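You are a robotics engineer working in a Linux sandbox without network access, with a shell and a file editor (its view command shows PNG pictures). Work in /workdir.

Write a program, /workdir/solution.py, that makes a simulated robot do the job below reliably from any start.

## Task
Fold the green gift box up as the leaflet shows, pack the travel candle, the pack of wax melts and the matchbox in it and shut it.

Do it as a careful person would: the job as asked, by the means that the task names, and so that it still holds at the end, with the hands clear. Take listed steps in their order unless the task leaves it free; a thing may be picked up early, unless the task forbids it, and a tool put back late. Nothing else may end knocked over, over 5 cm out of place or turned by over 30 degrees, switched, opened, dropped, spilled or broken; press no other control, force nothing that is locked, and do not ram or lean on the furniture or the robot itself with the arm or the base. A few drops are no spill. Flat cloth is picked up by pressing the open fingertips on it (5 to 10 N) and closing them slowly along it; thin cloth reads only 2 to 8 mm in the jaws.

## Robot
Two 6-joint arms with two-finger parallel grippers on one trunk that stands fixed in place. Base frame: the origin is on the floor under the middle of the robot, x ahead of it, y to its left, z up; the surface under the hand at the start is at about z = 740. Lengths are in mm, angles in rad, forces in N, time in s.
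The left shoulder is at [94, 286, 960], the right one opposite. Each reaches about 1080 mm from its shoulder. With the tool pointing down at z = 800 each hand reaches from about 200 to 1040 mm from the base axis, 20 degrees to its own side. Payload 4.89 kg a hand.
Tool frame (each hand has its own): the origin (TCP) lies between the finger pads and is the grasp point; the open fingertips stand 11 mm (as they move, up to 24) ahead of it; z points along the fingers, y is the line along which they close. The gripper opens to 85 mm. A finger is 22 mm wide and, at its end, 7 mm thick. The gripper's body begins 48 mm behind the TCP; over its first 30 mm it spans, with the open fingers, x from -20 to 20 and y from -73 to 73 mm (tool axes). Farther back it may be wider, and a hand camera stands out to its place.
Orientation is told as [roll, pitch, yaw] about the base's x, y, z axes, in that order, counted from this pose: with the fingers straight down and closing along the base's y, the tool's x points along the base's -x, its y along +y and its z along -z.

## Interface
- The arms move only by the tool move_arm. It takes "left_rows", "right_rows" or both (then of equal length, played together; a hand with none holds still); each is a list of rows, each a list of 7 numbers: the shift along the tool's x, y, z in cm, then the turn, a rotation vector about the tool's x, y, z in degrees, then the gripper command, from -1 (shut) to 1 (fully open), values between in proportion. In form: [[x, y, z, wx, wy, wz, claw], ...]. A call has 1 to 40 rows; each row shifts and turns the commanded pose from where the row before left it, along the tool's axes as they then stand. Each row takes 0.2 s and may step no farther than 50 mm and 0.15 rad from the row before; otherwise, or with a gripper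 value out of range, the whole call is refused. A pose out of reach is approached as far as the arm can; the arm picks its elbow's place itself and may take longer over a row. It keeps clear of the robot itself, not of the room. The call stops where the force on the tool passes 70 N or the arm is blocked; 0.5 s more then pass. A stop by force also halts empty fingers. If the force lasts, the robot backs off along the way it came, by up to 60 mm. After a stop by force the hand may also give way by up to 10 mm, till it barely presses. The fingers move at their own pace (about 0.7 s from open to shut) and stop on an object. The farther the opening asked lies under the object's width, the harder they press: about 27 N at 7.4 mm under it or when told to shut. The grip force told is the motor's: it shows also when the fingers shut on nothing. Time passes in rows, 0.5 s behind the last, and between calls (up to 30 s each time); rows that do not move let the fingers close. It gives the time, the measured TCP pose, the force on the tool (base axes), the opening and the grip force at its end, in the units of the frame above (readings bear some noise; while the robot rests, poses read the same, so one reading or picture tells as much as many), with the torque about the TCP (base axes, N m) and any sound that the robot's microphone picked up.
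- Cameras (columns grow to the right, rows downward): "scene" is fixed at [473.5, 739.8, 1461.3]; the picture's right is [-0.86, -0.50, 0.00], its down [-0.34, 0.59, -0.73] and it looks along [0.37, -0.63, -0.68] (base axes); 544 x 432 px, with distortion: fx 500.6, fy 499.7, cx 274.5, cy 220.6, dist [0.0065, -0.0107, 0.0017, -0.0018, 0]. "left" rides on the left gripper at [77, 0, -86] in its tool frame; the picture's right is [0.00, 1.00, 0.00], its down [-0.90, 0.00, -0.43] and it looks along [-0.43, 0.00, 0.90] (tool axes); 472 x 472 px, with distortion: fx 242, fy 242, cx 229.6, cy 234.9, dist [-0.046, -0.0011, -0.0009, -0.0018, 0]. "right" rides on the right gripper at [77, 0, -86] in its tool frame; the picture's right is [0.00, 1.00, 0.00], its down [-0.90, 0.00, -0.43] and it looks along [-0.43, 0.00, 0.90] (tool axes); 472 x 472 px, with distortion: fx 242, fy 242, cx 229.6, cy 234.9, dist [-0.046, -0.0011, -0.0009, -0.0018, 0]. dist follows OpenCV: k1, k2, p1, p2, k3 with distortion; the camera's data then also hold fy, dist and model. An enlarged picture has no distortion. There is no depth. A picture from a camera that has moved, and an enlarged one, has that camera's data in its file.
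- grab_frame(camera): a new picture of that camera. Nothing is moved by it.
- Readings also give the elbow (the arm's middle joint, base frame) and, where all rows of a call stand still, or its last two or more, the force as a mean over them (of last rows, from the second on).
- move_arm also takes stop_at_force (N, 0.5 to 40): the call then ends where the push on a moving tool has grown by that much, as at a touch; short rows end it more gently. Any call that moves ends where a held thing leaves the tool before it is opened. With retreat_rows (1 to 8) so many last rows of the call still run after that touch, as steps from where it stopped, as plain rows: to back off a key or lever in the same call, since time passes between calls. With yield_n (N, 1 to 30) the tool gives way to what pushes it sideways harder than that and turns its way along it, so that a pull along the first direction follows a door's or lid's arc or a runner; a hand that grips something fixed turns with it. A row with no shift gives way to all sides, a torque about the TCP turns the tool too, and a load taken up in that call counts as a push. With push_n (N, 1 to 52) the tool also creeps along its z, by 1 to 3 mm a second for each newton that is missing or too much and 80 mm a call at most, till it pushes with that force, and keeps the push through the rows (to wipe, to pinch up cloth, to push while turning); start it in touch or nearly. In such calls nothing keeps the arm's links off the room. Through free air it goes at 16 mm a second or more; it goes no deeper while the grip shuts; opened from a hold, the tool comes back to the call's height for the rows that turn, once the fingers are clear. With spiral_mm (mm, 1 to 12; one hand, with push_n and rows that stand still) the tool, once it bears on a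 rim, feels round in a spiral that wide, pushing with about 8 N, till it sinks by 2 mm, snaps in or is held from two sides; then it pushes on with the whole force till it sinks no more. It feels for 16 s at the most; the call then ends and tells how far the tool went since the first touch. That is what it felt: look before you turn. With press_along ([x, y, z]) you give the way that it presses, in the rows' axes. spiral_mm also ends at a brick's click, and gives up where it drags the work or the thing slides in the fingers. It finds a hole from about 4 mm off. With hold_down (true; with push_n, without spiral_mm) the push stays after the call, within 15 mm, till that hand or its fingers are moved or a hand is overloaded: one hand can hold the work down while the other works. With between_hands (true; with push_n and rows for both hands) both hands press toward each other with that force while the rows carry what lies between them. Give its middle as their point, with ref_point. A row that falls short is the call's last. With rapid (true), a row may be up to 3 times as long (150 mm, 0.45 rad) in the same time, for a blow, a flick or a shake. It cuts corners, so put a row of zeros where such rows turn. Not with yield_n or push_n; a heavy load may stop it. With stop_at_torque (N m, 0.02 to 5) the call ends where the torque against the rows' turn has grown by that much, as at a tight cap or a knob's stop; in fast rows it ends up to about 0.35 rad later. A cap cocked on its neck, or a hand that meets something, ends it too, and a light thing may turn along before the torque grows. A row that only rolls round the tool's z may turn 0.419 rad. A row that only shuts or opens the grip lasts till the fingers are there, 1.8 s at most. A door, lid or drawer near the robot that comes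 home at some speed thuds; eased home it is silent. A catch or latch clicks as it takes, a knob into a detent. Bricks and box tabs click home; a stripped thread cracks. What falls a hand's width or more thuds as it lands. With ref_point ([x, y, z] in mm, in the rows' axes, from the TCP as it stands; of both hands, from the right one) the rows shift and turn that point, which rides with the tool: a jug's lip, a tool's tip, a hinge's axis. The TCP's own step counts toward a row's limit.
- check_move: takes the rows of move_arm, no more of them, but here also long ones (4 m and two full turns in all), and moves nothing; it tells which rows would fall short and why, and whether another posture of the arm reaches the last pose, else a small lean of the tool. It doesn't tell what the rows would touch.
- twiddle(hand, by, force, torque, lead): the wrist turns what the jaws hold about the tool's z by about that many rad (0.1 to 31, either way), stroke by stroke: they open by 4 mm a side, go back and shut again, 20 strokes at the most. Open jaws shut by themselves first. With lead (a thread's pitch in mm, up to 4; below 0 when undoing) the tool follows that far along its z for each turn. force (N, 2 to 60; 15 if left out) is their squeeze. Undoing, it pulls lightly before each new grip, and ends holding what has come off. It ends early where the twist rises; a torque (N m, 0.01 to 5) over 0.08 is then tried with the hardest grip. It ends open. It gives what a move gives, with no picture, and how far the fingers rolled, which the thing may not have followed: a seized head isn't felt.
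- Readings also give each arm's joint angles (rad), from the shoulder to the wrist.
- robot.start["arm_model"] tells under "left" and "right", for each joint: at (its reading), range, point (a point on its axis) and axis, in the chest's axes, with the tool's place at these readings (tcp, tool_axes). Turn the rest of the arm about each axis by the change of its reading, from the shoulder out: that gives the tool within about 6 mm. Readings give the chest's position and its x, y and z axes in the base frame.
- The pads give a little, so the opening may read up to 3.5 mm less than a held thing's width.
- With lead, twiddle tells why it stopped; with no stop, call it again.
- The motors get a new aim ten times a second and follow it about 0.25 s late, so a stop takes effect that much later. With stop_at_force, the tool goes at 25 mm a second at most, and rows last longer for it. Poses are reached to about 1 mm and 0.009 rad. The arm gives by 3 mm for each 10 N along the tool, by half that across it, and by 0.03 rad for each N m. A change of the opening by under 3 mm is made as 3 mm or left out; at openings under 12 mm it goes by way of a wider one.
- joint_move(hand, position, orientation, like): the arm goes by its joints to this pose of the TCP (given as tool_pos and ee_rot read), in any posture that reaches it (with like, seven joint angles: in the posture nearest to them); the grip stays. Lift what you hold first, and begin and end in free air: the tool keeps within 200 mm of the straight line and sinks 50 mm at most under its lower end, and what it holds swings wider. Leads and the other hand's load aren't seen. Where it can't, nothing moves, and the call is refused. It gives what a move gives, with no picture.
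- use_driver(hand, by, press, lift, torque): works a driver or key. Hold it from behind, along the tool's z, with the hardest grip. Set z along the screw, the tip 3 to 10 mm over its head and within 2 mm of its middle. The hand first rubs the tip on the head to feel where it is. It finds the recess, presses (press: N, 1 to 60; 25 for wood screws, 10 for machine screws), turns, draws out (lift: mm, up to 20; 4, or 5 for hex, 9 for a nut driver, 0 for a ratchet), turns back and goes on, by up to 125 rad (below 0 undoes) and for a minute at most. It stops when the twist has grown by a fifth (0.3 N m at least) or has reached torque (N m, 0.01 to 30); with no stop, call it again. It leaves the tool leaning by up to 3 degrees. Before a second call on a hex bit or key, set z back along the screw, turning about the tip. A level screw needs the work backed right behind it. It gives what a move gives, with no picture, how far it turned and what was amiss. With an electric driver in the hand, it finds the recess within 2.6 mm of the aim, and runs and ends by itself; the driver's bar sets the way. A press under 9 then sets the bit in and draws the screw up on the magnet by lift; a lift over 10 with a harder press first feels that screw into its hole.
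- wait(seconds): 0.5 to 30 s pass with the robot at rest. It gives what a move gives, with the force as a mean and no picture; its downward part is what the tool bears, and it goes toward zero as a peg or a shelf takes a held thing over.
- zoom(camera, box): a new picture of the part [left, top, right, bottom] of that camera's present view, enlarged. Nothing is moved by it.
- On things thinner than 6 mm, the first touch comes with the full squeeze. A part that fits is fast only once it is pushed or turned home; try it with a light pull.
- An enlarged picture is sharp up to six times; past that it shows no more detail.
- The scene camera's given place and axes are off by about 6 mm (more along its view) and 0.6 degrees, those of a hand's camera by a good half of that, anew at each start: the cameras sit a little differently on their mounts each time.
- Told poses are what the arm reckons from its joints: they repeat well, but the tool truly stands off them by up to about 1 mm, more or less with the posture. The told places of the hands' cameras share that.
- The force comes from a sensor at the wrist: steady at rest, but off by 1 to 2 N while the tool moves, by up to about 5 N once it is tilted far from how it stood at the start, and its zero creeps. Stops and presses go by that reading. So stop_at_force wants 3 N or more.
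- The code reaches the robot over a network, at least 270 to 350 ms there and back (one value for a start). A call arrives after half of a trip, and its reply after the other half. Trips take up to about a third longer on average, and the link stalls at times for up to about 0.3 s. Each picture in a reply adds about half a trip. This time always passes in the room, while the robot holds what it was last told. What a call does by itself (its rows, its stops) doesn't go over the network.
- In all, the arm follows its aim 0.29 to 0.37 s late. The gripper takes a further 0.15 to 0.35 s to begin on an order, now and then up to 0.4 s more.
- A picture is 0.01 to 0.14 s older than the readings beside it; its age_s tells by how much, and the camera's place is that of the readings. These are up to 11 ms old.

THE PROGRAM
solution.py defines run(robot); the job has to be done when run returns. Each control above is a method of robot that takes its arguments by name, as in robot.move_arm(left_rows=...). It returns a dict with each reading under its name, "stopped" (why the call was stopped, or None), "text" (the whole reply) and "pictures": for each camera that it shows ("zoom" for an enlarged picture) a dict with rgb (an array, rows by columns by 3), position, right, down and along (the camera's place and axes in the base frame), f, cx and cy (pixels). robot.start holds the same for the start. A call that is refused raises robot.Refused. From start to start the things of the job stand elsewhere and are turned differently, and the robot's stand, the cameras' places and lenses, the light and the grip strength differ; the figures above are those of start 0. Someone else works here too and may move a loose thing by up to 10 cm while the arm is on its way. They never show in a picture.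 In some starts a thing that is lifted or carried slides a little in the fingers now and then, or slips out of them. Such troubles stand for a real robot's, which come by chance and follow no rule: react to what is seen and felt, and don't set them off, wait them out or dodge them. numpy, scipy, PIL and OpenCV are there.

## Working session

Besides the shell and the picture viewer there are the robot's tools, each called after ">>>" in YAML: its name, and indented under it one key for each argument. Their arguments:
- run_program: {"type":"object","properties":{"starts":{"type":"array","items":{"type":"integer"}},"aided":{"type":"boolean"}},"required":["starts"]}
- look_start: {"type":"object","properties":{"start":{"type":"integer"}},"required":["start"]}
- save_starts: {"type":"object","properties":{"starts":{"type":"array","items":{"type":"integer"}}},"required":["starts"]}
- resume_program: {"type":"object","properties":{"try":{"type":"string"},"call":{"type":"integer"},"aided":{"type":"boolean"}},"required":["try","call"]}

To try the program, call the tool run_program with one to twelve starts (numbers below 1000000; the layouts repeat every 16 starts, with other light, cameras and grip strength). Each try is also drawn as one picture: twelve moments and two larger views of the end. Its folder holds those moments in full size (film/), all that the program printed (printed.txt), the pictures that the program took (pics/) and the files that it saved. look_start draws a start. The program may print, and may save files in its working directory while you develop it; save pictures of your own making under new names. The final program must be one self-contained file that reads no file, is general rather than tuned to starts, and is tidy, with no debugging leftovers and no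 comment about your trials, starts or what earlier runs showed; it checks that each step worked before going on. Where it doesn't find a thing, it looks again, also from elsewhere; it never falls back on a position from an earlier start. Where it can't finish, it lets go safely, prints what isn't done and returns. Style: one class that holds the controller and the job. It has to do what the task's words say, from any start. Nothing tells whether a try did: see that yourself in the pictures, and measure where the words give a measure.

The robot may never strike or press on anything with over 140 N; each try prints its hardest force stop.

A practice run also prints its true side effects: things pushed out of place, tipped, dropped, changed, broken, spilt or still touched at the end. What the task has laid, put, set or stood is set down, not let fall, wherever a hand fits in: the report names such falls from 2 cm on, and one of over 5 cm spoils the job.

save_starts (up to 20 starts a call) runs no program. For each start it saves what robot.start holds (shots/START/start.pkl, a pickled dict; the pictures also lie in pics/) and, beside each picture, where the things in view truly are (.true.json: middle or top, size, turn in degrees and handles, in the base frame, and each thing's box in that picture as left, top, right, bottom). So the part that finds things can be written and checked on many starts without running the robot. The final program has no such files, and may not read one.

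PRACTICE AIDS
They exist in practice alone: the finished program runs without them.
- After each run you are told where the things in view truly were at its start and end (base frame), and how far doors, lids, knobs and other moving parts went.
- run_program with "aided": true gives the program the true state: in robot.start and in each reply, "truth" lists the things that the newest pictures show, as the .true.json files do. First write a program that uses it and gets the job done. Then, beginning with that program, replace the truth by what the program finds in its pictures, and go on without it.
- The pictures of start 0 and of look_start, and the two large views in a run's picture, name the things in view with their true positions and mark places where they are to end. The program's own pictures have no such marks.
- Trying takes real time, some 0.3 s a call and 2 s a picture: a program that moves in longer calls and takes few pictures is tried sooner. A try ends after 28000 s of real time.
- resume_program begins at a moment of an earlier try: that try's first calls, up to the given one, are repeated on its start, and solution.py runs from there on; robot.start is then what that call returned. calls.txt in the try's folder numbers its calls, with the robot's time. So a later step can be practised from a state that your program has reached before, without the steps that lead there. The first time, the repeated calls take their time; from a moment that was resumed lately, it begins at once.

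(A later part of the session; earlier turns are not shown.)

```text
truly, at the end (base frame, mm): green gift box middle [693.0, 178.0, 741.0], turned -90.0 degrees; travel candle middle [707.0, 133.0, 755.0], turned 139.0 degrees; green gift box inside top [697.0, 178.0, 742.0], turned -90.0 degrees; pack of wax melts middle [699.0, 231.0, 751.0], turned 6.0 degrees; green gift box right wall top middle [693.0, 89.0, 801.0], turned to 88.7 degrees (shut 90.0, open 0.0); green gift box right lid wing middle [692.0, 95.0, 777.0], turned to 89.2 degrees (shut 90.0, open 0.0); green gift box right outer wall middle [693.0, 87.0, 771.0], turned to 89.6 degrees (shut 90.0, open 0.0); green gift box right inner wall middle [693.0, 91.0, 772.0], turned to 91.6 degrees (shut 90.0, open 0.0); green gift box right front ear middle [662.0, 89.0, 770.0], turned to 89.7 degrees (shut 90.0, open 0.0); green gift box right back ear middle [722.0, 89.0, 769.0], turned to 89.9 degrees (shut 90.0, open 0.0); green gift box lid middle [693.0, 178.0, 799.0], turned to 91.1 degrees (shut 90.0, open 0.0); green gift box left wall top middle [693.0, 266.0, 801.0], turned to 88.8 degrees (shut 90.0, open 0.0); green gift box tuck flap middle [641.0, 178.0, 770.0], turned to 88.5 degrees (shut 90.0, open 0.0); green gift box front wall middle [639.0, 178.0, 771.0], turned to 89.4 degrees (shut 90.0, open 0.0); green gift box left back ear middle [722.0, 266.0, 769.0], turned to 89.5 degrees (shut 90.0, open 0.0); green gift box left outer wall middle [693.0, 269.0, 771.0], turned to 89.6 degrees (shut 90.0, open 0.0)
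truly, parts that move: green gift box left lid wing turns from 90 (shut) to 0 (open) degrees: 0 at the start, 0 to 154.8 on the way, 91.7 at the end; green gift box left back ear turns from 90 (shut) to 0 (open) degrees: 0 at the start, 0 to 163.8 on the way, 89.5 at the end; green gift box left inner wall turns from 90 (shut) to 0 (open) degrees: -0 at the start, -0 to 98.3 on the way, 91.3 at the end; green gift box left wall top turns from 90 (shut) to 0 (open) degrees: -0 at the start, -0 to 96.5 on the way, 88.8 at the end; green gift box left outer wall turns from 90 (shut) to 0 (open) degrees: -0 at the start, -2.2 to 90.6 on the way, 89.6 at the end; green gift box lid turns from 90 (shut) to 0 (open) degrees: -0 at the start, -27.4 to 91.1 on the way, 91.1 at the end; green gift box tuck flap turns from 90 (shut) to 0 (open) degrees: -0 at the start, -37.8 to 118.2 on the way, 88.5 at the end; green gift box back wall turns from 90 (shut) to 0 (open) degrees: -0 at the start, -0.9 to 137.7 on the way, 91 at the end
The box is folded, packed and shut.

start 112: the program ran to its end; ended at 927 s after 327 calls; force stops 0; side effects: none; picture: runs/045_start112/film.png
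truly, at the start (base frame, mm): green gift box middle [723.0, 197.0, 741.0], turned -80.0 degrees; travel candle middle [932.0, 410.0, 753.0], turned -36.0 degrees; green gift box inside top [727.0, 198.0, 742.0], turned -80.0 degrees; pack of wax melts middle [807.0, -87.0, 749.0], turned -152.0 degrees; matchbox middle [899.0, -40.0, 748.0], turned -161.0 degrees; green gift box left front ear middle [624.0, 293.0, 741.0], turned to -0.0 degrees (shut 90.0, open 0.0); green gift box left inner wall middle [692.0, 379.0, 741.0], turned to 0.0 degrees (shut 90.0, open 0.0); green gift box left wall top middle [697.0, 348.0, 741.0], turned to 0.0 degrees (shut 90.0, open 0.0); green gift box left outer wall middle [703.0, 316.0, 741.0], turned to -0.0 degrees (shut 90.0, open 0.0); green gift box front wall middle [641.0, 183.0, 741.0], turned to 0.0 degrees (shut 90.0, open 0.0); green gift box right inner wall middle [754.0, 14.0, 741.0], turned to 0.0 degrees (shut 90.0, open 0.0); green gift box right front ear middle [661.0, 73.0, 741.0], turned to -0.0 degrees (shut 90.0, open 0.0); green gift box left back ear middle [785.0, 321.0, 741.0], turned to 0.0 degrees (shut 90.0, open 0.0); green gift box right wall top middle [749.0, 46.0, 741.0], turned to 0.0 degrees (shut 90.0, open 0.0); green gift box right outer wall middle [743.0, 78.0, 741.0], turned to -0.0 degrees (shut 90.0, open 0.0); green gift box back wall middle [805.0, 211.0, 741.0], turned to -0.0 degrees (shut 90.0, open 0.0)
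truly, at the end (base frame, mm): green gift box middle [659.0, 205.0, 741.0], turned -88.0 degrees; travel candle middle [667.0, 161.0, 755.0], turned -29.0 degrees; pack of wax melts middle [672.0, 256.0, 751.0], turned -178.0 degrees; green gift box right wall top middle [662.0, 117.0, 801.0], turned to 88.5 degrees (shut 90.0, open 0.0); green gift box right lid wing middle [661.0, 124.0, 777.0], turned to 92.2 degrees (shut 90.0, open 0.0); green gift box right outer wall middle [662.0, 114.0, 771.0], turned to 89.6 degrees (shut 90.0, open 0.0); green gift box right inner wall middle [662.0, 119.0, 772.0], turned to 91.8 degrees (shut 90.0, open 0.0); green gift box right front ear middle [631.0, 116.0, 770.0], turned to 89.7 degrees (shut 90.0, open 0.0); green gift box lid middle [659.0, 205.0, 799.0], turned to 91.0 degrees (shut 90.0, open 0.0); green gift box tuck flap middle [607.0, 204.0, 770.0], turned to 88.6 degrees (shut 90.0, open 0.0); green gift box front wall middle [605.0, 204.0, 771.0], turned to 89.3 degrees (shut 90.0, open 0.0); green gift box back wall middle [712.0, 207.0, 771.0], turned to 91.1 degrees (shut 90.0, open 0.0); green gift box left wall top middle [657.0, 294.0, 801.0], turned to 89.5 degrees (shut 90.0, open 0.0); green gift box left lid wing middle [657.0, 287.0, 777.0], turned to 91.7 degrees (shut 90.0, open 0.0); green gift box left inner wall middle [657.0, 291.0, 772.0], turned to 90.5 degrees (shut 90.0, open 0.0); green gift box left front ear middle [626.0, 293.0, 770.0], turned to 89.5 degrees (shut 90.0, open 0.0)
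truly, parts that move: green gift box left front ear turns from 90 (shut) to 0 (open) degrees: -0 at the start, -3.5 to 155.9 on the way, 89.5 at the end; green gift box left inner wall turns from 90 (shut) to 0 (open) degrees: 0 at the start, 0 to 106.1 on the way, 90.5 at the end; green gift box left wall top turns from 90 (shut) to 0 (open) degrees: 0 at the start, 0 to 98.8 on the way, 89.5 at the end; green gift box left outer wall turns from 90 (shut) to 0 (open) degrees: -0 at the start, -1 to 90.4 on the way, 89.6 at the end; green gift box front wall turns from 90 (shut) to 0 (open) degrees: 0 at the start, -16.3 to 140.7 on the way, 89.3 at the end; green gift box right inner wall turns from 90 (shut) to 0 (open) degrees: 0 at the start, 0 to 105.2 on the way, 91.8 at the end; green gift box right front ear turns from 90 (shut) to 0 (open) degrees: -0 at the start, -3.5 to 157.2 on the way, 89.7 at the end; green gift box left back ear turns from 90 (shut) to 0 (open) degrees: 0 at the start, 0 to 165.5 on the way, 89.5 at the end
The box is folded, packed and shut.

start 113: the program ran to its end; ended at 968 s after 341 calls; force stops 0; side effects: none; picture: runs/045_start113/film.png
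truly, at the start (base frame, mm): green gift box middle [770.0, 216.0, 741.0], turned -126.0 degrees; travel candle middle [971.0, 507.0, 753.0], turned -139.0 degrees; green gift box inside top [773.0, 214.0, 742.0], turned -126.0 degrees; pack of wax melts middle [872.0, 20.0, 751.0], turned 9.0 degrees; matchbox middle [940.0, -135.0, 748.0], turned -56.0 degrees; green gift box right inner wall middle [661.0, 67.0, 741.0], turned to -0.0 degrees (shut 90.0, open 0.0); green gift box right wall top middle [680.0, 92.0, 741.0], turned to -0.0 degrees (shut 90.0, open 0.0); green gift box right outer wall middle [699.0, 119.0, 741.0], turned to 0.0 degrees (shut 90.0, open 0.0); green gift box left front ear middle [770.0, 355.0, 741.0], turned to -0.0 degrees (shut 90.0, open 0.0); green gift box front wall middle [703.0, 265.0, 741.0], turned to 0.0 degrees (shut 90.0, open 0.0); green gift box right back ear middle [770.0, 78.0, 741.0], turned to 0.0 degrees (shut 90.0, open 0.0); green gift box right front ear middle [638.0, 174.0, 741.0], turned to 0.0 degrees (shut 90.0, open 0.0); green gift box right lid wing middle [843.0, 33.0, 741.0], turned to -0.0 degrees (shut 90.0, open 0.0); green gift box left outer wall middle [841.0, 314.0, 741.0], turned to -0.0 degrees (shut 90.0, open 0.0)
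truly, at the end (base frame, mm): green gift box middle [693.0, 221.0, 741.0], turned -91.0 degrees; travel candle middle [709.0, 177.0, 755.0], turned -139.0 degrees; green gift box inside top [697.0, 221.0, 742.0], turned -91.0 degrees; pack of wax melts middle [703.0, 274.0, 751.0], turned 1.0 degrees; matchbox middle [682.0, 225.0, 750.0], turned -2.0 degrees; green gift box right wall top middle [692.0, 133.0, 801.0], turned to 89.2 degrees (shut 90.0, open 0.0); green gift box right lid wing middle [691.0, 139.0, 777.0], turned to 91.3 degrees (shut 90.0, open 0.0); green gift box right outer wall middle [691.0, 130.0, 771.0], turned to 89.6 degrees (shut 90.0, open 0.0); green gift box right inner wall middle [692.0, 135.0, 772.0], turned to 91.1 degrees (shut 90.0, open 0.0); green gift box right front ear middle [661.0, 134.0, 770.0], turned to 89.7 degrees (shut 90.0, open 0.0); green gift box right back ear middle [721.0, 132.0, 769.0], turned to 89.8 degrees (shut 90.0, open 0.0); green gift box lid middle [693.0, 221.0, 799.0], turned to 91.0 degrees (shut 90.0, open 0.0); green gift box left wall top middle [695.0, 310.0, 801.0], turned to 89.1 degrees (shut 90.0, open 0.0); green gift box tuck flap middle [642.0, 222.0, 770.0], turned to 88.6 degrees (shut 90.0, open 0.0); green gift box front wall middle [640.0, 223.0, 771.0], turned to 89.3 degrees (shut 90.0, open 0.0); green gift box left back ear middle [725.0, 309.0, 769.0], turned to 89.5 degrees (shut 90.0, open 0.0)
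truly, parts that move: green gift box right inner wall turns from 90 (shut) to 0 (open) degrees: -0 at the start, -0 to 103.8 on the way, 91.1 at the end; green gift box right wall top turns from 90 (shut) to 0 (open) degrees: -0 at the start, -0 to 102.7 on the way, 89.2 at the end; green gift box right outer wall turns from 90 (shut) to 0 (open) degrees: 0 at the start, -0.5 to 90.5 on the way, 89.6 at the end; green gift box left front ear turns from 90 (shut) to 0 (open) degrees: -0 at the start, -4.3 to 154.9 on the way, 89.5 at the end; green gift box front wall turns from 90 (shut) to 0 (open) degrees: 0 at the start, -16.5 to 141.5 on the way, 89.3 at the end; green gift box right back ear turns from 90 (shut) to 0 (open) degrees: 0 at the start, 0 to 160.9 on the way, 89.8 at the end; green gift box right front ear turns from 90 (shut) to 0 (open) degrees: 0 at the start, -4.3 to 156 on the way, 89.7 at the end; green gift box right lid wing turns from 90 (shut) to 0 (open) degrees: -0 at the start, -0.5 to 154.3 on the way, 91.3 at the end
The box is folded, packed and shut.

start 114: the program ran to its end; ended at 920 s after 340 calls; force stops 0; side effects: none; picture: runs/045_start114/film.png
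truly, at the start (base frame, mm): green gift box middle [767.0, 232.0, 741.0], turned -102.0 degrees; travel candle middle [928.0, 431.0, 753.0], turned 119.0 degrees; green gift box inside top [771.0, 231.0, 742.0], turned -102.0 degrees; pack of wax melts middle [805.0, -198.0, 749.0], turned -20.0 degrees; matchbox middle [907.0, -194.0, 748.0], turned 156.0 degrees; green gift box front wall middle [686.0, 249.0, 741.0], turned to 0.0 degrees (shut 90.0, open 0.0); green gift box left front ear middle [711.0, 358.0, 741.0], turned to -0.0 degrees (shut 90.0, open 0.0); green gift box right front ear middle [664.0, 139.0, 741.0], turned to -0.0 degrees (shut 90.0, open 0.0); green gift box left outer wall middle [792.0, 350.0, 741.0], turned to -0.0 degrees (shut 90.0, open 0.0); green gift box left wall top middle [799.0, 382.0, 741.0], turned to 0.0 degrees (shut 90.0, open 0.0); green gift box right outer wall middle [742.0, 113.0, 741.0], turned to -0.0 degrees (shut 90.0, open 0.0); green gift box left inner wall middle [806.0, 413.0, 741.0], turned to 0.0 degrees (shut 90.0, open 0.0); green gift box right wall top middle [736.0, 82.0, 741.0], turned to 0.0 degrees (shut 90.0, open 0.0); green gift box right inner wall middle [729.0, 51.0, 741.0], turned to 0.0 degrees (shut 90.0, open 0.0); green gift box back wall middle [849.0, 215.0, 741.0], turned to -0.0 degrees (shut 90.0, open 0.0); green gift box left back ear middle [871.0, 324.0, 741.0], turned to 0.0 degrees (shut 90.0, open 0.0)
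truly, at the end (base frame, mm): green gift box middle [746.0, 206.0, 741.0], turned -91.0 degrees; travel candle middle [761.0, 161.0, 755.0], turned 115.0 degrees; green gift box inside top [750.0, 206.0, 742.0], turned -91.0 degrees; pack of wax melts middle [758.0, 260.0, 751.0], turned -12.0 degrees; matchbox middle [736.0, 216.0, 750.0], turned 179.0 degrees; green gift box right wall top middle [745.0, 117.0, 801.0], turned to 88.6 degrees (shut 90.0, open 0.0); green gift box right lid wing middle [745.0, 124.0, 777.0], turned to 90.9 degrees (shut 90.0, open 0.0); green gift box right outer wall middle [745.0, 115.0, 771.0], turned to 89.6 degrees (shut 90.0, open 0.0); green gift box right inner wall middle [745.0, 119.0, 772.0], turned to 91.7 degrees (shut 90.0, open 0.0); green gift box right front ear middle [715.0, 118.0, 770.0], turned to 89.5 degrees (shut 90.0, open 0.0); green gift box lid middle [746.0, 206.0, 799.0], turned to 91.1 degrees (shut 90.0, open 0.0); green gift box left wall top middle [748.0, 294.0, 801.0], turned to 88.6 degrees (shut 90.0, open 0.0); green gift box tuck flap middle [694.0, 207.0, 770.0], turned to 88.5 degrees (shut 90.0, open 0.0); green gift box front wall middle [692.0, 207.0, 771.0], turned to 89.4 degrees (shut 90.0, open 0.0); green gift box left back ear middle [777.0, 294.0, 769.0], turned to 89.5 degrees (shut 90.0, open 0.0); green gift box left lid wing middle [747.0, 288.0, 777.0], turned to 90.0 degrees (shut 90.0, open 0.0)
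truly, parts that move: green gift box front wall turns from 90 (shut) to 0 (open) degrees: 0 at the start, -16.1 to 141.5 on the way, 89.4 at the end; green gift box left front ear turns from 90 (shut) to 0 (open) degrees: -0 at the start, -4.3 to 157.9 on the way, 89.5 at the end; green gift box right front ear turns from 90 (shut) to 0 (open) degrees: -0 at the start, -4.3 to 157.1 on the way, 89.5 at the end; green gift box left outer wall turns from 90 (shut) to 0 (open) degrees: -0 at the start, -0.5 to 90.6 on the way, 89.6 at the end; green gift box left wall top turns from 90 (shut) to 0 (open) degrees: 0 at the start, 0 to 102.6 on the way, 88.6 at the end; green gift box right outer wall turns from 90 (shut) to 0 (open) degrees: -0 at the start, -0.2 to 90.5 on the way, 89.6 at the end; green gift box left inner wall turns from 90 (shut) to 0 (open) degrees: 0 at the start, 0 to 99.7 on the way, 91.5 at the end; green gift box right wall top turns from 90 (shut) to 0 (open) degrees: 0 at the start, 0 to 98.2 on the way, 88.6 at the end
The box is folded, packed and shut.

start 115: the program ran to its end; ended at 1005 s after 348 calls; force stops 0; side effects: none; picture: runs/045_start115/film.png
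truly, at the start (base frame, mm): green gift box middle [780.0, 157.0, 741.0], turned 42.0 degrees; travel candle middle [991.0, 484.0, 753.0], turned -35.0 degrees; green gift box inside top [777.0, 160.0, 742.0], turned 42.0 degrees; pack of wax melts middle [1047.0, -182.0, 749.0], turned 122.0 degrees; matchbox middle [910.0, -184.0, 748.0], turned 138.0 degrees; green gift box right lid wing middle [747.0, 351.0, 741.0], turned to 0.0 degrees (shut 90.0, open 0.0); green gift box tuck flap middle [617.0, 340.0, 741.0], turned to -0.0 degrees (shut 90.0, open 0.0); green gift box lid middle [670.0, 281.0, 741.0], turned to -0.0 degrees (shut 90.0, open 0.0); green gift box right back ear middle [809.0, 292.0, 741.0], turned to 0.0 degrees (shut 90.0, open 0.0); green gift box left inner wall middle [641.0, 34.0, 741.0], turned to 0.0 degrees (shut 90.0, open 0.0); green gift box back wall middle [724.0, 219.0, 741.0], turned to -0.0 degrees (shut 90.0, open 0.0); green gift box left wall top middle [665.0, 55.0, 741.0], turned to -0.0 degrees (shut 90.0, open 0.0); green gift box left lid wing middle [590.0, 212.0, 741.0], turned to -0.0 degrees (shut 90.0, open 0.0); green gift box left outer wall middle [689.0, 76.0, 741.0], turned to -0.0 degrees (shut 90.0, open 0.0); green gift box left front ear middle [750.0, 21.0, 741.0], turned to -0.0 degrees (shut 90.0, open 0.0); green gift box right outer wall middle [870.0, 237.0, 741.0], turned to -0.0 degrees (shut 90.0, open 0.0)
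truly, at the end (base frame, mm): green gift box middle [741.0, 141.0, 741.0], turned -90.0 degrees; travel candle middle [755.0, 97.0, 755.0], turned -68.0 degrees; green gift box inside top [745.0, 141.0, 742.0], turned -90.0 degrees; pack of wax melts middle [748.0, 196.0, 751.0], turned 176.0 degrees; matchbox middle [729.0, 147.0, 750.0], turned 180.0 degrees; green gift box right wall top middle [741.0, 52.0, 801.0], turned to 88.8 degrees (shut 90.0, open 0.0); green gift box right lid wing middle [740.0, 59.0, 777.0], turned to 92.4 degrees (shut 90.0, open 0.0); green gift box right outer wall middle [741.0, 50.0, 771.0], turned to 89.6 degrees (shut 90.0, open 0.0); green gift box right inner wall middle [741.0, 55.0, 772.0], turned to 91.5 degrees (shut 90.0, open 0.0); green gift box right front ear middle [710.0, 52.0, 770.0], turned to 89.5 degrees (shut 90.0, open 0.0); green gift box right back ear middle [770.0, 52.0, 769.0], turned to 89.5 degrees (shut 90.0, open 0.0); green gift box left wall top middle [741.0, 230.0, 801.0], turned to 88.7 degrees (shut 90.0, open 0.0); green gift box lid middle [741.0, 141.0, 799.0], turned to 91.0 degrees (shut 90.0, open 0.0); green gift box left back ear middle [770.0, 230.0, 769.0], turned to 89.5 degrees (shut 90.0, open 0.0); green gift box left outer wall middle [741.0, 232.0, 771.0], turned to 89.6 degrees (shut 90.0, open 0.0); green gift box left inner wall middle [741.0, 227.0, 772.0], turned to 91.4 degrees (shut 90.0, open 0.0)
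truly, parts that move: green gift box right lid wing turns from 90 (shut) to 0 (open) degrees: 0 at the start, 0 to 156.1 on the way, 92.4 at the end; green gift box tuck flap turns from 90 (shut) to 0 (open) degrees: -0 at the start, -0.1 to 121.3 on the way, 88.6 at the end; green gift box lid turns from 90 (shut) to 0 (open) degrees: -0 at the start, -27.2 to 91 on the way, 91 at the end; green gift box right back ear turns from 90 (shut) to 0 (open) degrees: 0 at the start, 0 to 163.5 on the way, 89.5 at the end; green gift box left inner wall turns from 90 (shut) to 0 (open) degrees: 0 at the start, 0 to 106.8 on the way, 91.4 at the end; green gift box back wall turns from 90 (shut) to 0 (open) degrees: -0 at the start, -1.2 to 138.1 on the way, 91.1 at the end; green gift box left wall top turns from 90 (shut) to 0 (open) degrees: -0 at the start, -0 to 102.7 on the way, 88.7 at the end; green gift box left lid wing turns from 90 (shut) to 0 (open) degrees: -0 at the start, -0.5 to 156.5 on the way, 92.7 at the end
The box is folded, packed and shut.

start 117: the program ran to its end; ended at 950 s after 325 calls; force stops 0; side effects: none; picture: runs/045_start117/film.png
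truly, at the start (base frame, mm): green gift box middle [749.0, 281.0, 741.0], turned -94.0 degrees; travel candle middle [907.0, 508.0, 753.0], turned 93.0 degrees; green gift box inside top [753.0, 280.0, 742.0], turned -94.0 degrees; pack of wax melts middle [716.0, -69.0, 749.0], turned -159.0 degrees; matchbox middle [705.0, -183.0, 748.0], turned 72.0 degrees; green gift box left front ear middle [675.0, 398.0, 741.0], turned to -0.0 degrees (shut 90.0, open 0.0); green gift box left wall top middle [759.0, 434.0, 741.0], turned to 0.0 degrees (shut 90.0, open 0.0); green gift box left outer wall middle [757.0, 401.0, 741.0], turned to -0.0 degrees (shut 90.0, open 0.0); green gift box left inner wall middle [761.0, 465.0, 741.0], turned to 0.0 degrees (shut 90.0, open 0.0); green gift box front wall middle [666.0, 286.0, 741.0], turned to 0.0 degrees (shut 90.0, open 0.0); green gift box left back ear middle [838.0, 387.0, 741.0], turned to 0.0 degrees (shut 90.0, open 0.0); green gift box back wall middle [832.0, 275.0, 741.0], turned to -0.0 degrees (shut 90.0, open 0.0); green gift box right front ear middle [660.0, 175.0, 741.0], turned to -0.0 degrees (shut 90.0, open 0.0); green gift box right inner wall middle [736.0, 96.0, 741.0], turned to 0.0 degrees (shut 90.0, open 0.0); green gift box left lid wing middle [923.0, 374.0, 741.0], turned to 0.0 degrees (shut 90.0, open 0.0); green gift box right outer wall middle [741.0, 160.0, 741.0], turned to -0.0 degrees (shut 90.0, open 0.0)
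truly, at the end (base frame, mm): green gift box middle [692.0, 257.0, 741.0], turned -91.0 degrees; travel candle middle [706.0, 211.0, 755.0], turned 85.0 degrees; green gift box inside top [696.0, 257.0, 742.0], turned -91.0 degrees; green gift box right wall top middle [691.0, 168.0, 801.0], turned to 88.3 degrees (shut 90.0, open 0.0); green gift box right lid wing middle [691.0, 175.0, 777.0], turned to 91.6 degrees (shut 90.0, open 0.0); green gift box right outer wall middle [691.0, 166.0, 771.0], turned to 89.6 degrees (shut 90.0, open 0.0); green gift box right inner wall middle [691.0, 170.0, 772.0], turned to 91.8 degrees (shut 90.0, open 0.0); green gift box right front ear middle [661.0, 169.0, 770.0], turned to 89.5 degrees (shut 90.0, open 0.0); green gift box right back ear middle [720.0, 168.0, 769.0], turned to 89.8 degrees (shut 90.0, open 0.0); green gift box lid middle [692.0, 257.0, 799.0], turned to 91.1 degrees (shut 90.0, open 0.0); green gift box left wall top middle [693.0, 345.0, 801.0], turned to 88.9 degrees (shut 90.0, open 0.0); green gift box tuck flap middle [640.0, 257.0, 770.0], turned to 88.5 degrees (shut 90.0, open 0.0); green gift box front wall middle [638.0, 258.0, 771.0], turned to 89.3 degrees (shut 90.0, open 0.0); green gift box back wall middle [745.0, 256.0, 771.0], turned to 91.1 degrees (shut 90.0, open 0.0); green gift box left lid wing middle [693.0, 339.0, 777.0], turned to 90.8 degrees (shut 90.0, open 0.0); green gift box left outer wall middle [693.0, 348.0, 771.0], turned to 89.6 degrees (shut 90.0, open 0.0)
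truly, parts that move: green gift box left front ear turns from 90 (shut) to 0 (open) degrees: -0 at the start, -4.7 to 157 on the way, 89.5 at the end; green gift box left wall top turns from 90 (shut) to 0 (open) degrees: 0 at the start, 0 to 101.9 on the way, 88.9 at the end; green gift box left outer wall turns from 90 (shut) to 0 (open) degrees: -0 at the start, -1.3 to 90.5 on the way, 89.6 at the end; green gift box left inner wall turns from 90 (shut) to 0 (open) degrees: 0 at the start, 0 to 105.8 on the way, 91.2 at the end; green gift box front wall turns from 90 (shut) to 0 (open) degrees: 0 at the start, -15.8 to 141.8 on the way, 89.3 at the end; green gift box left back ear turns from 90 (shut) to 0 (open) degrees: 0 at the start, 0 to 159 on the way, 89.5 at the end; green gift box back wall turns from 90 (shut) to 0 (open) degrees: -0 at the start, -0.7 to 138 on the way, 91.1 at the end; green gift box right front ear turns from 90 (shut) to 0 (open) degrees: -0 at the start, -4.7 to 154.9 on the way, 89.5 at the end
The box is folded, packed and shut.

start 120: the program ran to its end; ended at 1045 s after 335 calls; force stops 0; side effects: none; picture: runs/045_start120/film.png
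truly, at the start (base frame, mm): green gift box middle [754.0, 198.0, 741.0], turned -150.0 degrees; travel candle middle [1022.0, 209.0, 753.0], turned -24.0 degrees; green gift box inside top [756.0, 195.0, 742.0], turned -150.0 degrees; pack of wax melts middle [800.0, -167.0, 749.0], turned -13.0 degrees; matchbox middle [623.0, -9.0, 748.0], turned 17.0 degrees; green gift box right front ear middle [616.0, 213.0, 741.0], turned to -0.0 degrees (shut 90.0, open 0.0); green gift box front wall middle [712.0, 270.0, 741.0], turned to 0.0 degrees (shut 90.0, open 0.0); green gift box right outer wall middle [649.0, 138.0, 741.0], turned to -0.0 degrees (shut 90.0, open 0.0); green gift box right wall top middle [621.0, 121.0, 741.0], turned to 0.0 degrees (shut 90.0, open 0.0); green gift box right inner wall middle [594.0, 105.0, 741.0], turned to 0.0 degrees (shut 90.0, open 0.0); green gift box left front ear middle [809.0, 325.0, 741.0], turned to -0.0 degrees (shut 90.0, open 0.0); green gift box right lid wing middle [747.0, 1.0, 741.0], turned to 0.0 degrees (shut 90.0, open 0.0); green gift box right back ear middle [698.0, 71.0, 741.0], turned to 0.0 degrees (shut 90.0, open 0.0); green gift box left outer wall middle [858.0, 259.0, 741.0], turned to -0.0 degrees (shut 90.0, open 0.0); green gift box back wall middle [796.0, 126.0, 741.0], turned to -0.0 degrees (shut 90.0, open 0.0); green gift box left wall top middle [886.0, 275.0, 741.0], turned to 0.0 degrees (shut 90.0, open 0.0)
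truly, at the end (base frame, mm): green gift box middle [686.0, 125.0, 741.0], turned -104.0 degrees; travel candle middle [689.0, 78.0, 755.0], turned -42.0 degrees; green gift box inside top [690.0, 124.0, 742.0], turned -104.0 degrees; pack of wax melts middle [702.0, 175.0, 751.0], turned -16.0 degrees; matchbox middle [672.0, 131.0, 750.0], turned -13.0 degrees; green gift box right wall top middle [665.0, 39.0, 801.0], turned to 88.2 degrees (shut 90.0, open 0.0); green gift box right lid wing middle [666.0, 46.0, 777.0], turned to 91.2 degrees (shut 90.0, open 0.0); green gift box right outer wall middle [664.0, 37.0, 771.0], turned to 89.6 degrees (shut 90.0, open 0.0); green gift box right inner wall middle [665.0, 42.0, 772.0], turned to 91.9 degrees (shut 90.0, open 0.0); green gift box right front ear middle [635.0, 47.0, 770.0], turned to 89.5 degrees (shut 90.0, open 0.0); green gift box right back ear middle [693.0, 32.0, 769.0], turned to 89.5 degrees (shut 90.0, open 0.0); green gift box lid middle [686.0, 125.0, 799.0], turned to 91.0 degrees (shut 90.0, open 0.0); green gift box left wall top middle [708.0, 212.0, 801.0], turned to 89.1 degrees (shut 90.0, open 0.0); green gift box tuck flap middle [636.0, 138.0, 770.0], turned to 88.6 degrees (shut 90.0, open 0.0); green gift box front wall middle [634.0, 138.0, 771.0], turned to 89.3 degrees (shut 90.0, open 0.0); green gift box back wall middle [737.0, 113.0, 771.0], turned to 91.1 degrees (shut 90.0, open 0.0)
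truly, parts that move: green gift box right front ear turns from 90 (shut) to 0 (open) degrees: -0 at the start, -4.3 to 155.1 on the way, 89.5 at the end; green gift box front wall turns from 90 (shut) to 0 (open) degrees: 0 at the start, -16.3 to 141.5 on the way, 89.3 at the end; green gift box right outer wall turns from 90 (shut) to 0 (open) degrees: -0 at the start, -0.5 to 91.5 on the way, 89.6 at the end; green gift box right wall top turns from 90 (shut) to 0 (open) degrees: 0 at the start, 0 to 88.7 on the way, 88.2 at the end; green gift box right inner wall turns from 90 (shut) to 0 (open) degrees: 0 at the start, -140 to 104.8 on the way, 91.9 at the end; green gift box left front ear turns from 90 (shut) to 0 (open) degrees: -0 at the start, -4.3 to 157.7 on the way, 89.5 at the end; green gift box right lid wing turns from 90 (shut) to 0 (open) degrees: 0 at the start, -0.8 to 155.1 on the way, 91.2 at the end; green gift box right back ear turns from 90 (shut) to 0 (open) degrees: 0 at the start, 0 to 161.1 on the way, 89.5 at the end
The box is folded, packed and shut.

start 125: the program ran to its end; ended at 981 s after 341 calls; force stops 0; side effects: none; picture: runs/045_start125/film.png
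truly, at the start (base frame, mm): green gift box middle [639.0, -489.0, 741.0], turned -83.0 degrees; travel candle middle [901.0, -233.0, 753.0], turned 76.0 degrees; green gift box inside top [643.0, -489.0, 742.0], turned -83.0 degrees; pack of wax melts middle [407.0, -792.0, 749.0], turned -95.0 degrees; matchbox middle [459.0, -533.0, 748.0], turned 36.0 degrees; green gift box right front ear middle [570.0, -610.0, 741.0], turned to -0.0 degrees (shut 90.0, open 0.0); green gift box front wall middle [556.0, -499.0, 741.0], turned to 0.0 degrees (shut 90.0, open 0.0); green gift box right outer wall middle [653.0, -610.0, 741.0], turned to -0.0 degrees (shut 90.0, open 0.0); green gift box right wall top middle [657.0, -642.0, 741.0], turned to 0.0 degrees (shut 90.0, open 0.0); green gift box right inner wall middle [660.0, -673.0, 741.0], turned to 0.0 degrees (shut 90.0, open 0.0); green gift box left front ear middle [544.0, -388.0, 741.0], turned to -0.0 degrees (shut 90.0, open 0.0); green gift box left inner wall middle [617.0, -306.0, 741.0], turned to 0.0 degrees (shut 90.0, open 0.0); green gift box right back ear middle [733.0, -591.0, 741.0], turned to 0.0 degrees (shut 90.0, open 0.0); green gift box left outer wall middle [625.0, -369.0, 741.0], turned to -0.0 degrees (shut 90.0, open 0.0); green gift box left wall top middle [621.0, -337.0, 741.0], turned to 0.0 degrees (shut 90.0, open 0.0); green gift box back wall middle [722.0, -480.0, 741.0], turned to -0.0 degrees (shut 90.0, open 0.0)
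truly, at the end (base frame, mm): green gift box middle [569.0, -394.0, 741.0], turned -101.0 degrees; travel candle middle [580.0, -441.0, 755.0], turned -110.0 degrees; green gift box inside top [573.0, -395.0, 742.0], turned -101.0 degrees; green gift box left wall top middle [585.0, -307.0, 801.0], turned to 88.5 degrees (shut 90.0, open 0.0); green gift box left lid wing middle [583.0, -314.0, 777.0], turned to 91.7 degrees (shut 90.0, open 0.0); green gift box left outer wall middle [585.0, -305.0, 771.0], turned to 89.6 degrees (shut 90.0, open 0.0); green gift box left inner wall middle [585.0, -309.0, 772.0], turned to 91.8 degrees (shut 90.0, open 0.0); green gift box left front ear middle [555.0, -302.0, 770.0], turned to 89.9 degrees (shut 90.0, open 0.0); green gift box left back ear middle [614.0, -313.0, 769.0], turned to 90.0 degrees (shut 90.0, open 0.0); green gift box lid middle [569.0, -394.0, 799.0], turned to 91.1 degrees (shut 90.0, open 0.0); green gift box right wall top middle [553.0, -482.0, 801.0], turned to 89.1 degrees (shut 90.0, open 0.0); green gift box tuck flap middle [518.0, -385.0, 770.0], turned to 88.5 degrees (shut 90.0, open 0.0); green gift box front wall middle [516.0, -384.0, 771.0], turned to 89.3 degrees (shut 90.0, open 0.0); green gift box back wall middle [621.0, -404.0, 771.0], turned to 91.0 degrees (shut 90.0, open 0.0); green gift box right lid wing middle [553.0, -475.0, 777.0], turned to 91.3 degrees (shut 90.0, open 0.0); green gift box right outer wall middle [552.0, -484.0, 771.0], turned to 89.6 degrees (shut 90.0, open 0.0)
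truly, parts that move: green gift box right front ear turns from 90 (shut) to 0 (open) degrees: -0 at the start, -3.6 to 156.5 on the way, 89.5 at the end; green gift box front wall turns from 90 (shut) to 0 (open) degrees: 0 at the start, -16.3 to 140.9 on the way, 89.3 at the end; green gift box right outer wall turns from 90 (shut) to 0 (open) degrees: -0 at the start, -0.5 to 90.5 on the way, 89.6 at the end; green gift box right wall top turns from 90 (shut) to 0 (open) degrees: 0 at the start, 0 to 102.1 on the way, 89.1 at the end; green gift box right inner wall turns from 90 (shut) to 0 (open) degrees: 0 at the start, 0 to 99.6 on the way, 91 at the end; green gift box left front ear turns from 90 (shut) to 0 (open) degrees: -0 at the start, -3.6 to 155.3 on the way, 89.9 at the end; green gift box left inner wall turns from 90 (shut) to 0 (open) degrees: 0 at the start, 0 to 106.4 on the way, 91.8 at the end; green gift box right back ear turns from 90 (shut) to 0 (open) degrees: 0 at the start, 0 to 162.2 on the way, 89.5 at the end
The box is folded, packed and shut.
```

```bash
cd /workdir; ./sm 045 | grep -v "^table"; cp job.py good_045.py
```

```text
--- 045_start112: The box is folded, packed and shut. 
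0:0 1:7 2:60 3:86 4:117 5:185 6:201 7:269 8:293 9:307 
--- 045_start113: The box is folded, packed and shut. 
0:0 1:7 2:71 3:96 4:127 5:197 6:213 7:290 8:314 9:325 
--- 045_start114: The box is folded, packed and shut. 
    right off by [ 0.7  0.1 -8. ] 0.4deg
0:0 1:7 2:62 3:88 4:119 5:194 6:210 7:289 8:313 9:324 
--- 045_start115: The box is folded, packed and shut. 
0:0 1:7 2:75 3:101 4:132 5:200 6:216 7:297 8:321 9:332 
--- 045_start117: The box is folded, packed and shut. 
    right off by [1.2 3.9 8.4] 1.7deg
    right off by [ 1.7 -8.9 11. ] 1.7deg
0:0 1:7 2:52 3:78 4:111 5:179 6:195 7:274 8:298 9:309 
--- 045_start120: The box is folded, packed and shut. 
    right off by [ 1.2 -8.6 11. ] 1.7deg
0:0 1:9 2:77 3:102 4:133 5:202 6:219 7:273 8:297 9:319 
--- 045_start122: The box is folded, packed and shut. 
0:0 1:7 2:61 3:87 4:118 5:189 6:205 7:267 8:292 9:303 
--- 045_start123: Stopped, as the matchbox does not pass the box's walls. Not done: pack the things; fold the lid's wings; fold the tuck flap; shut the lid. 
FAIL RuntimeError("the matchbox does not pass the box's walls") ['g:62', 'pack_things:1326', 'pack:1355']
0:0 1:7 2:63 3:88 4:119 5:188 6:204 
--- 045_start125: The box is folded, packed and shut. 
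0:0 1:7 2:94 3:119 4:150 5:220 6:236 7:290 8:314 9:325 
--- 045_start127: The box is folded, packed and shut. 
0:0 1:7 2:59 3:84 4:115 5:182 6:198 7:263 8:287 9:298 
```

```bash
cd /workdir && ls && wc -l parts/*.py job.py
```

```text
__pycache__
build
dev.py
dev_solution.py
ed.py
fake.py
geo.py
good_040.py
good_045.py
job.py
lg
lib.py
old
ovl.py
parts
pics
runs
sheet
shots
sm
solution.py
stages.py
start0
   328 parts/a_head.py
   227 parts/b_paths.py
   217 parts/c_move.py
   324 parts/d_see.py
    59 parts/e_plan.py
   232 parts/f_things.py
   337 parts/g_fold.py
    36 parts/z_run.py
  1760 job.py
  3520 total
```

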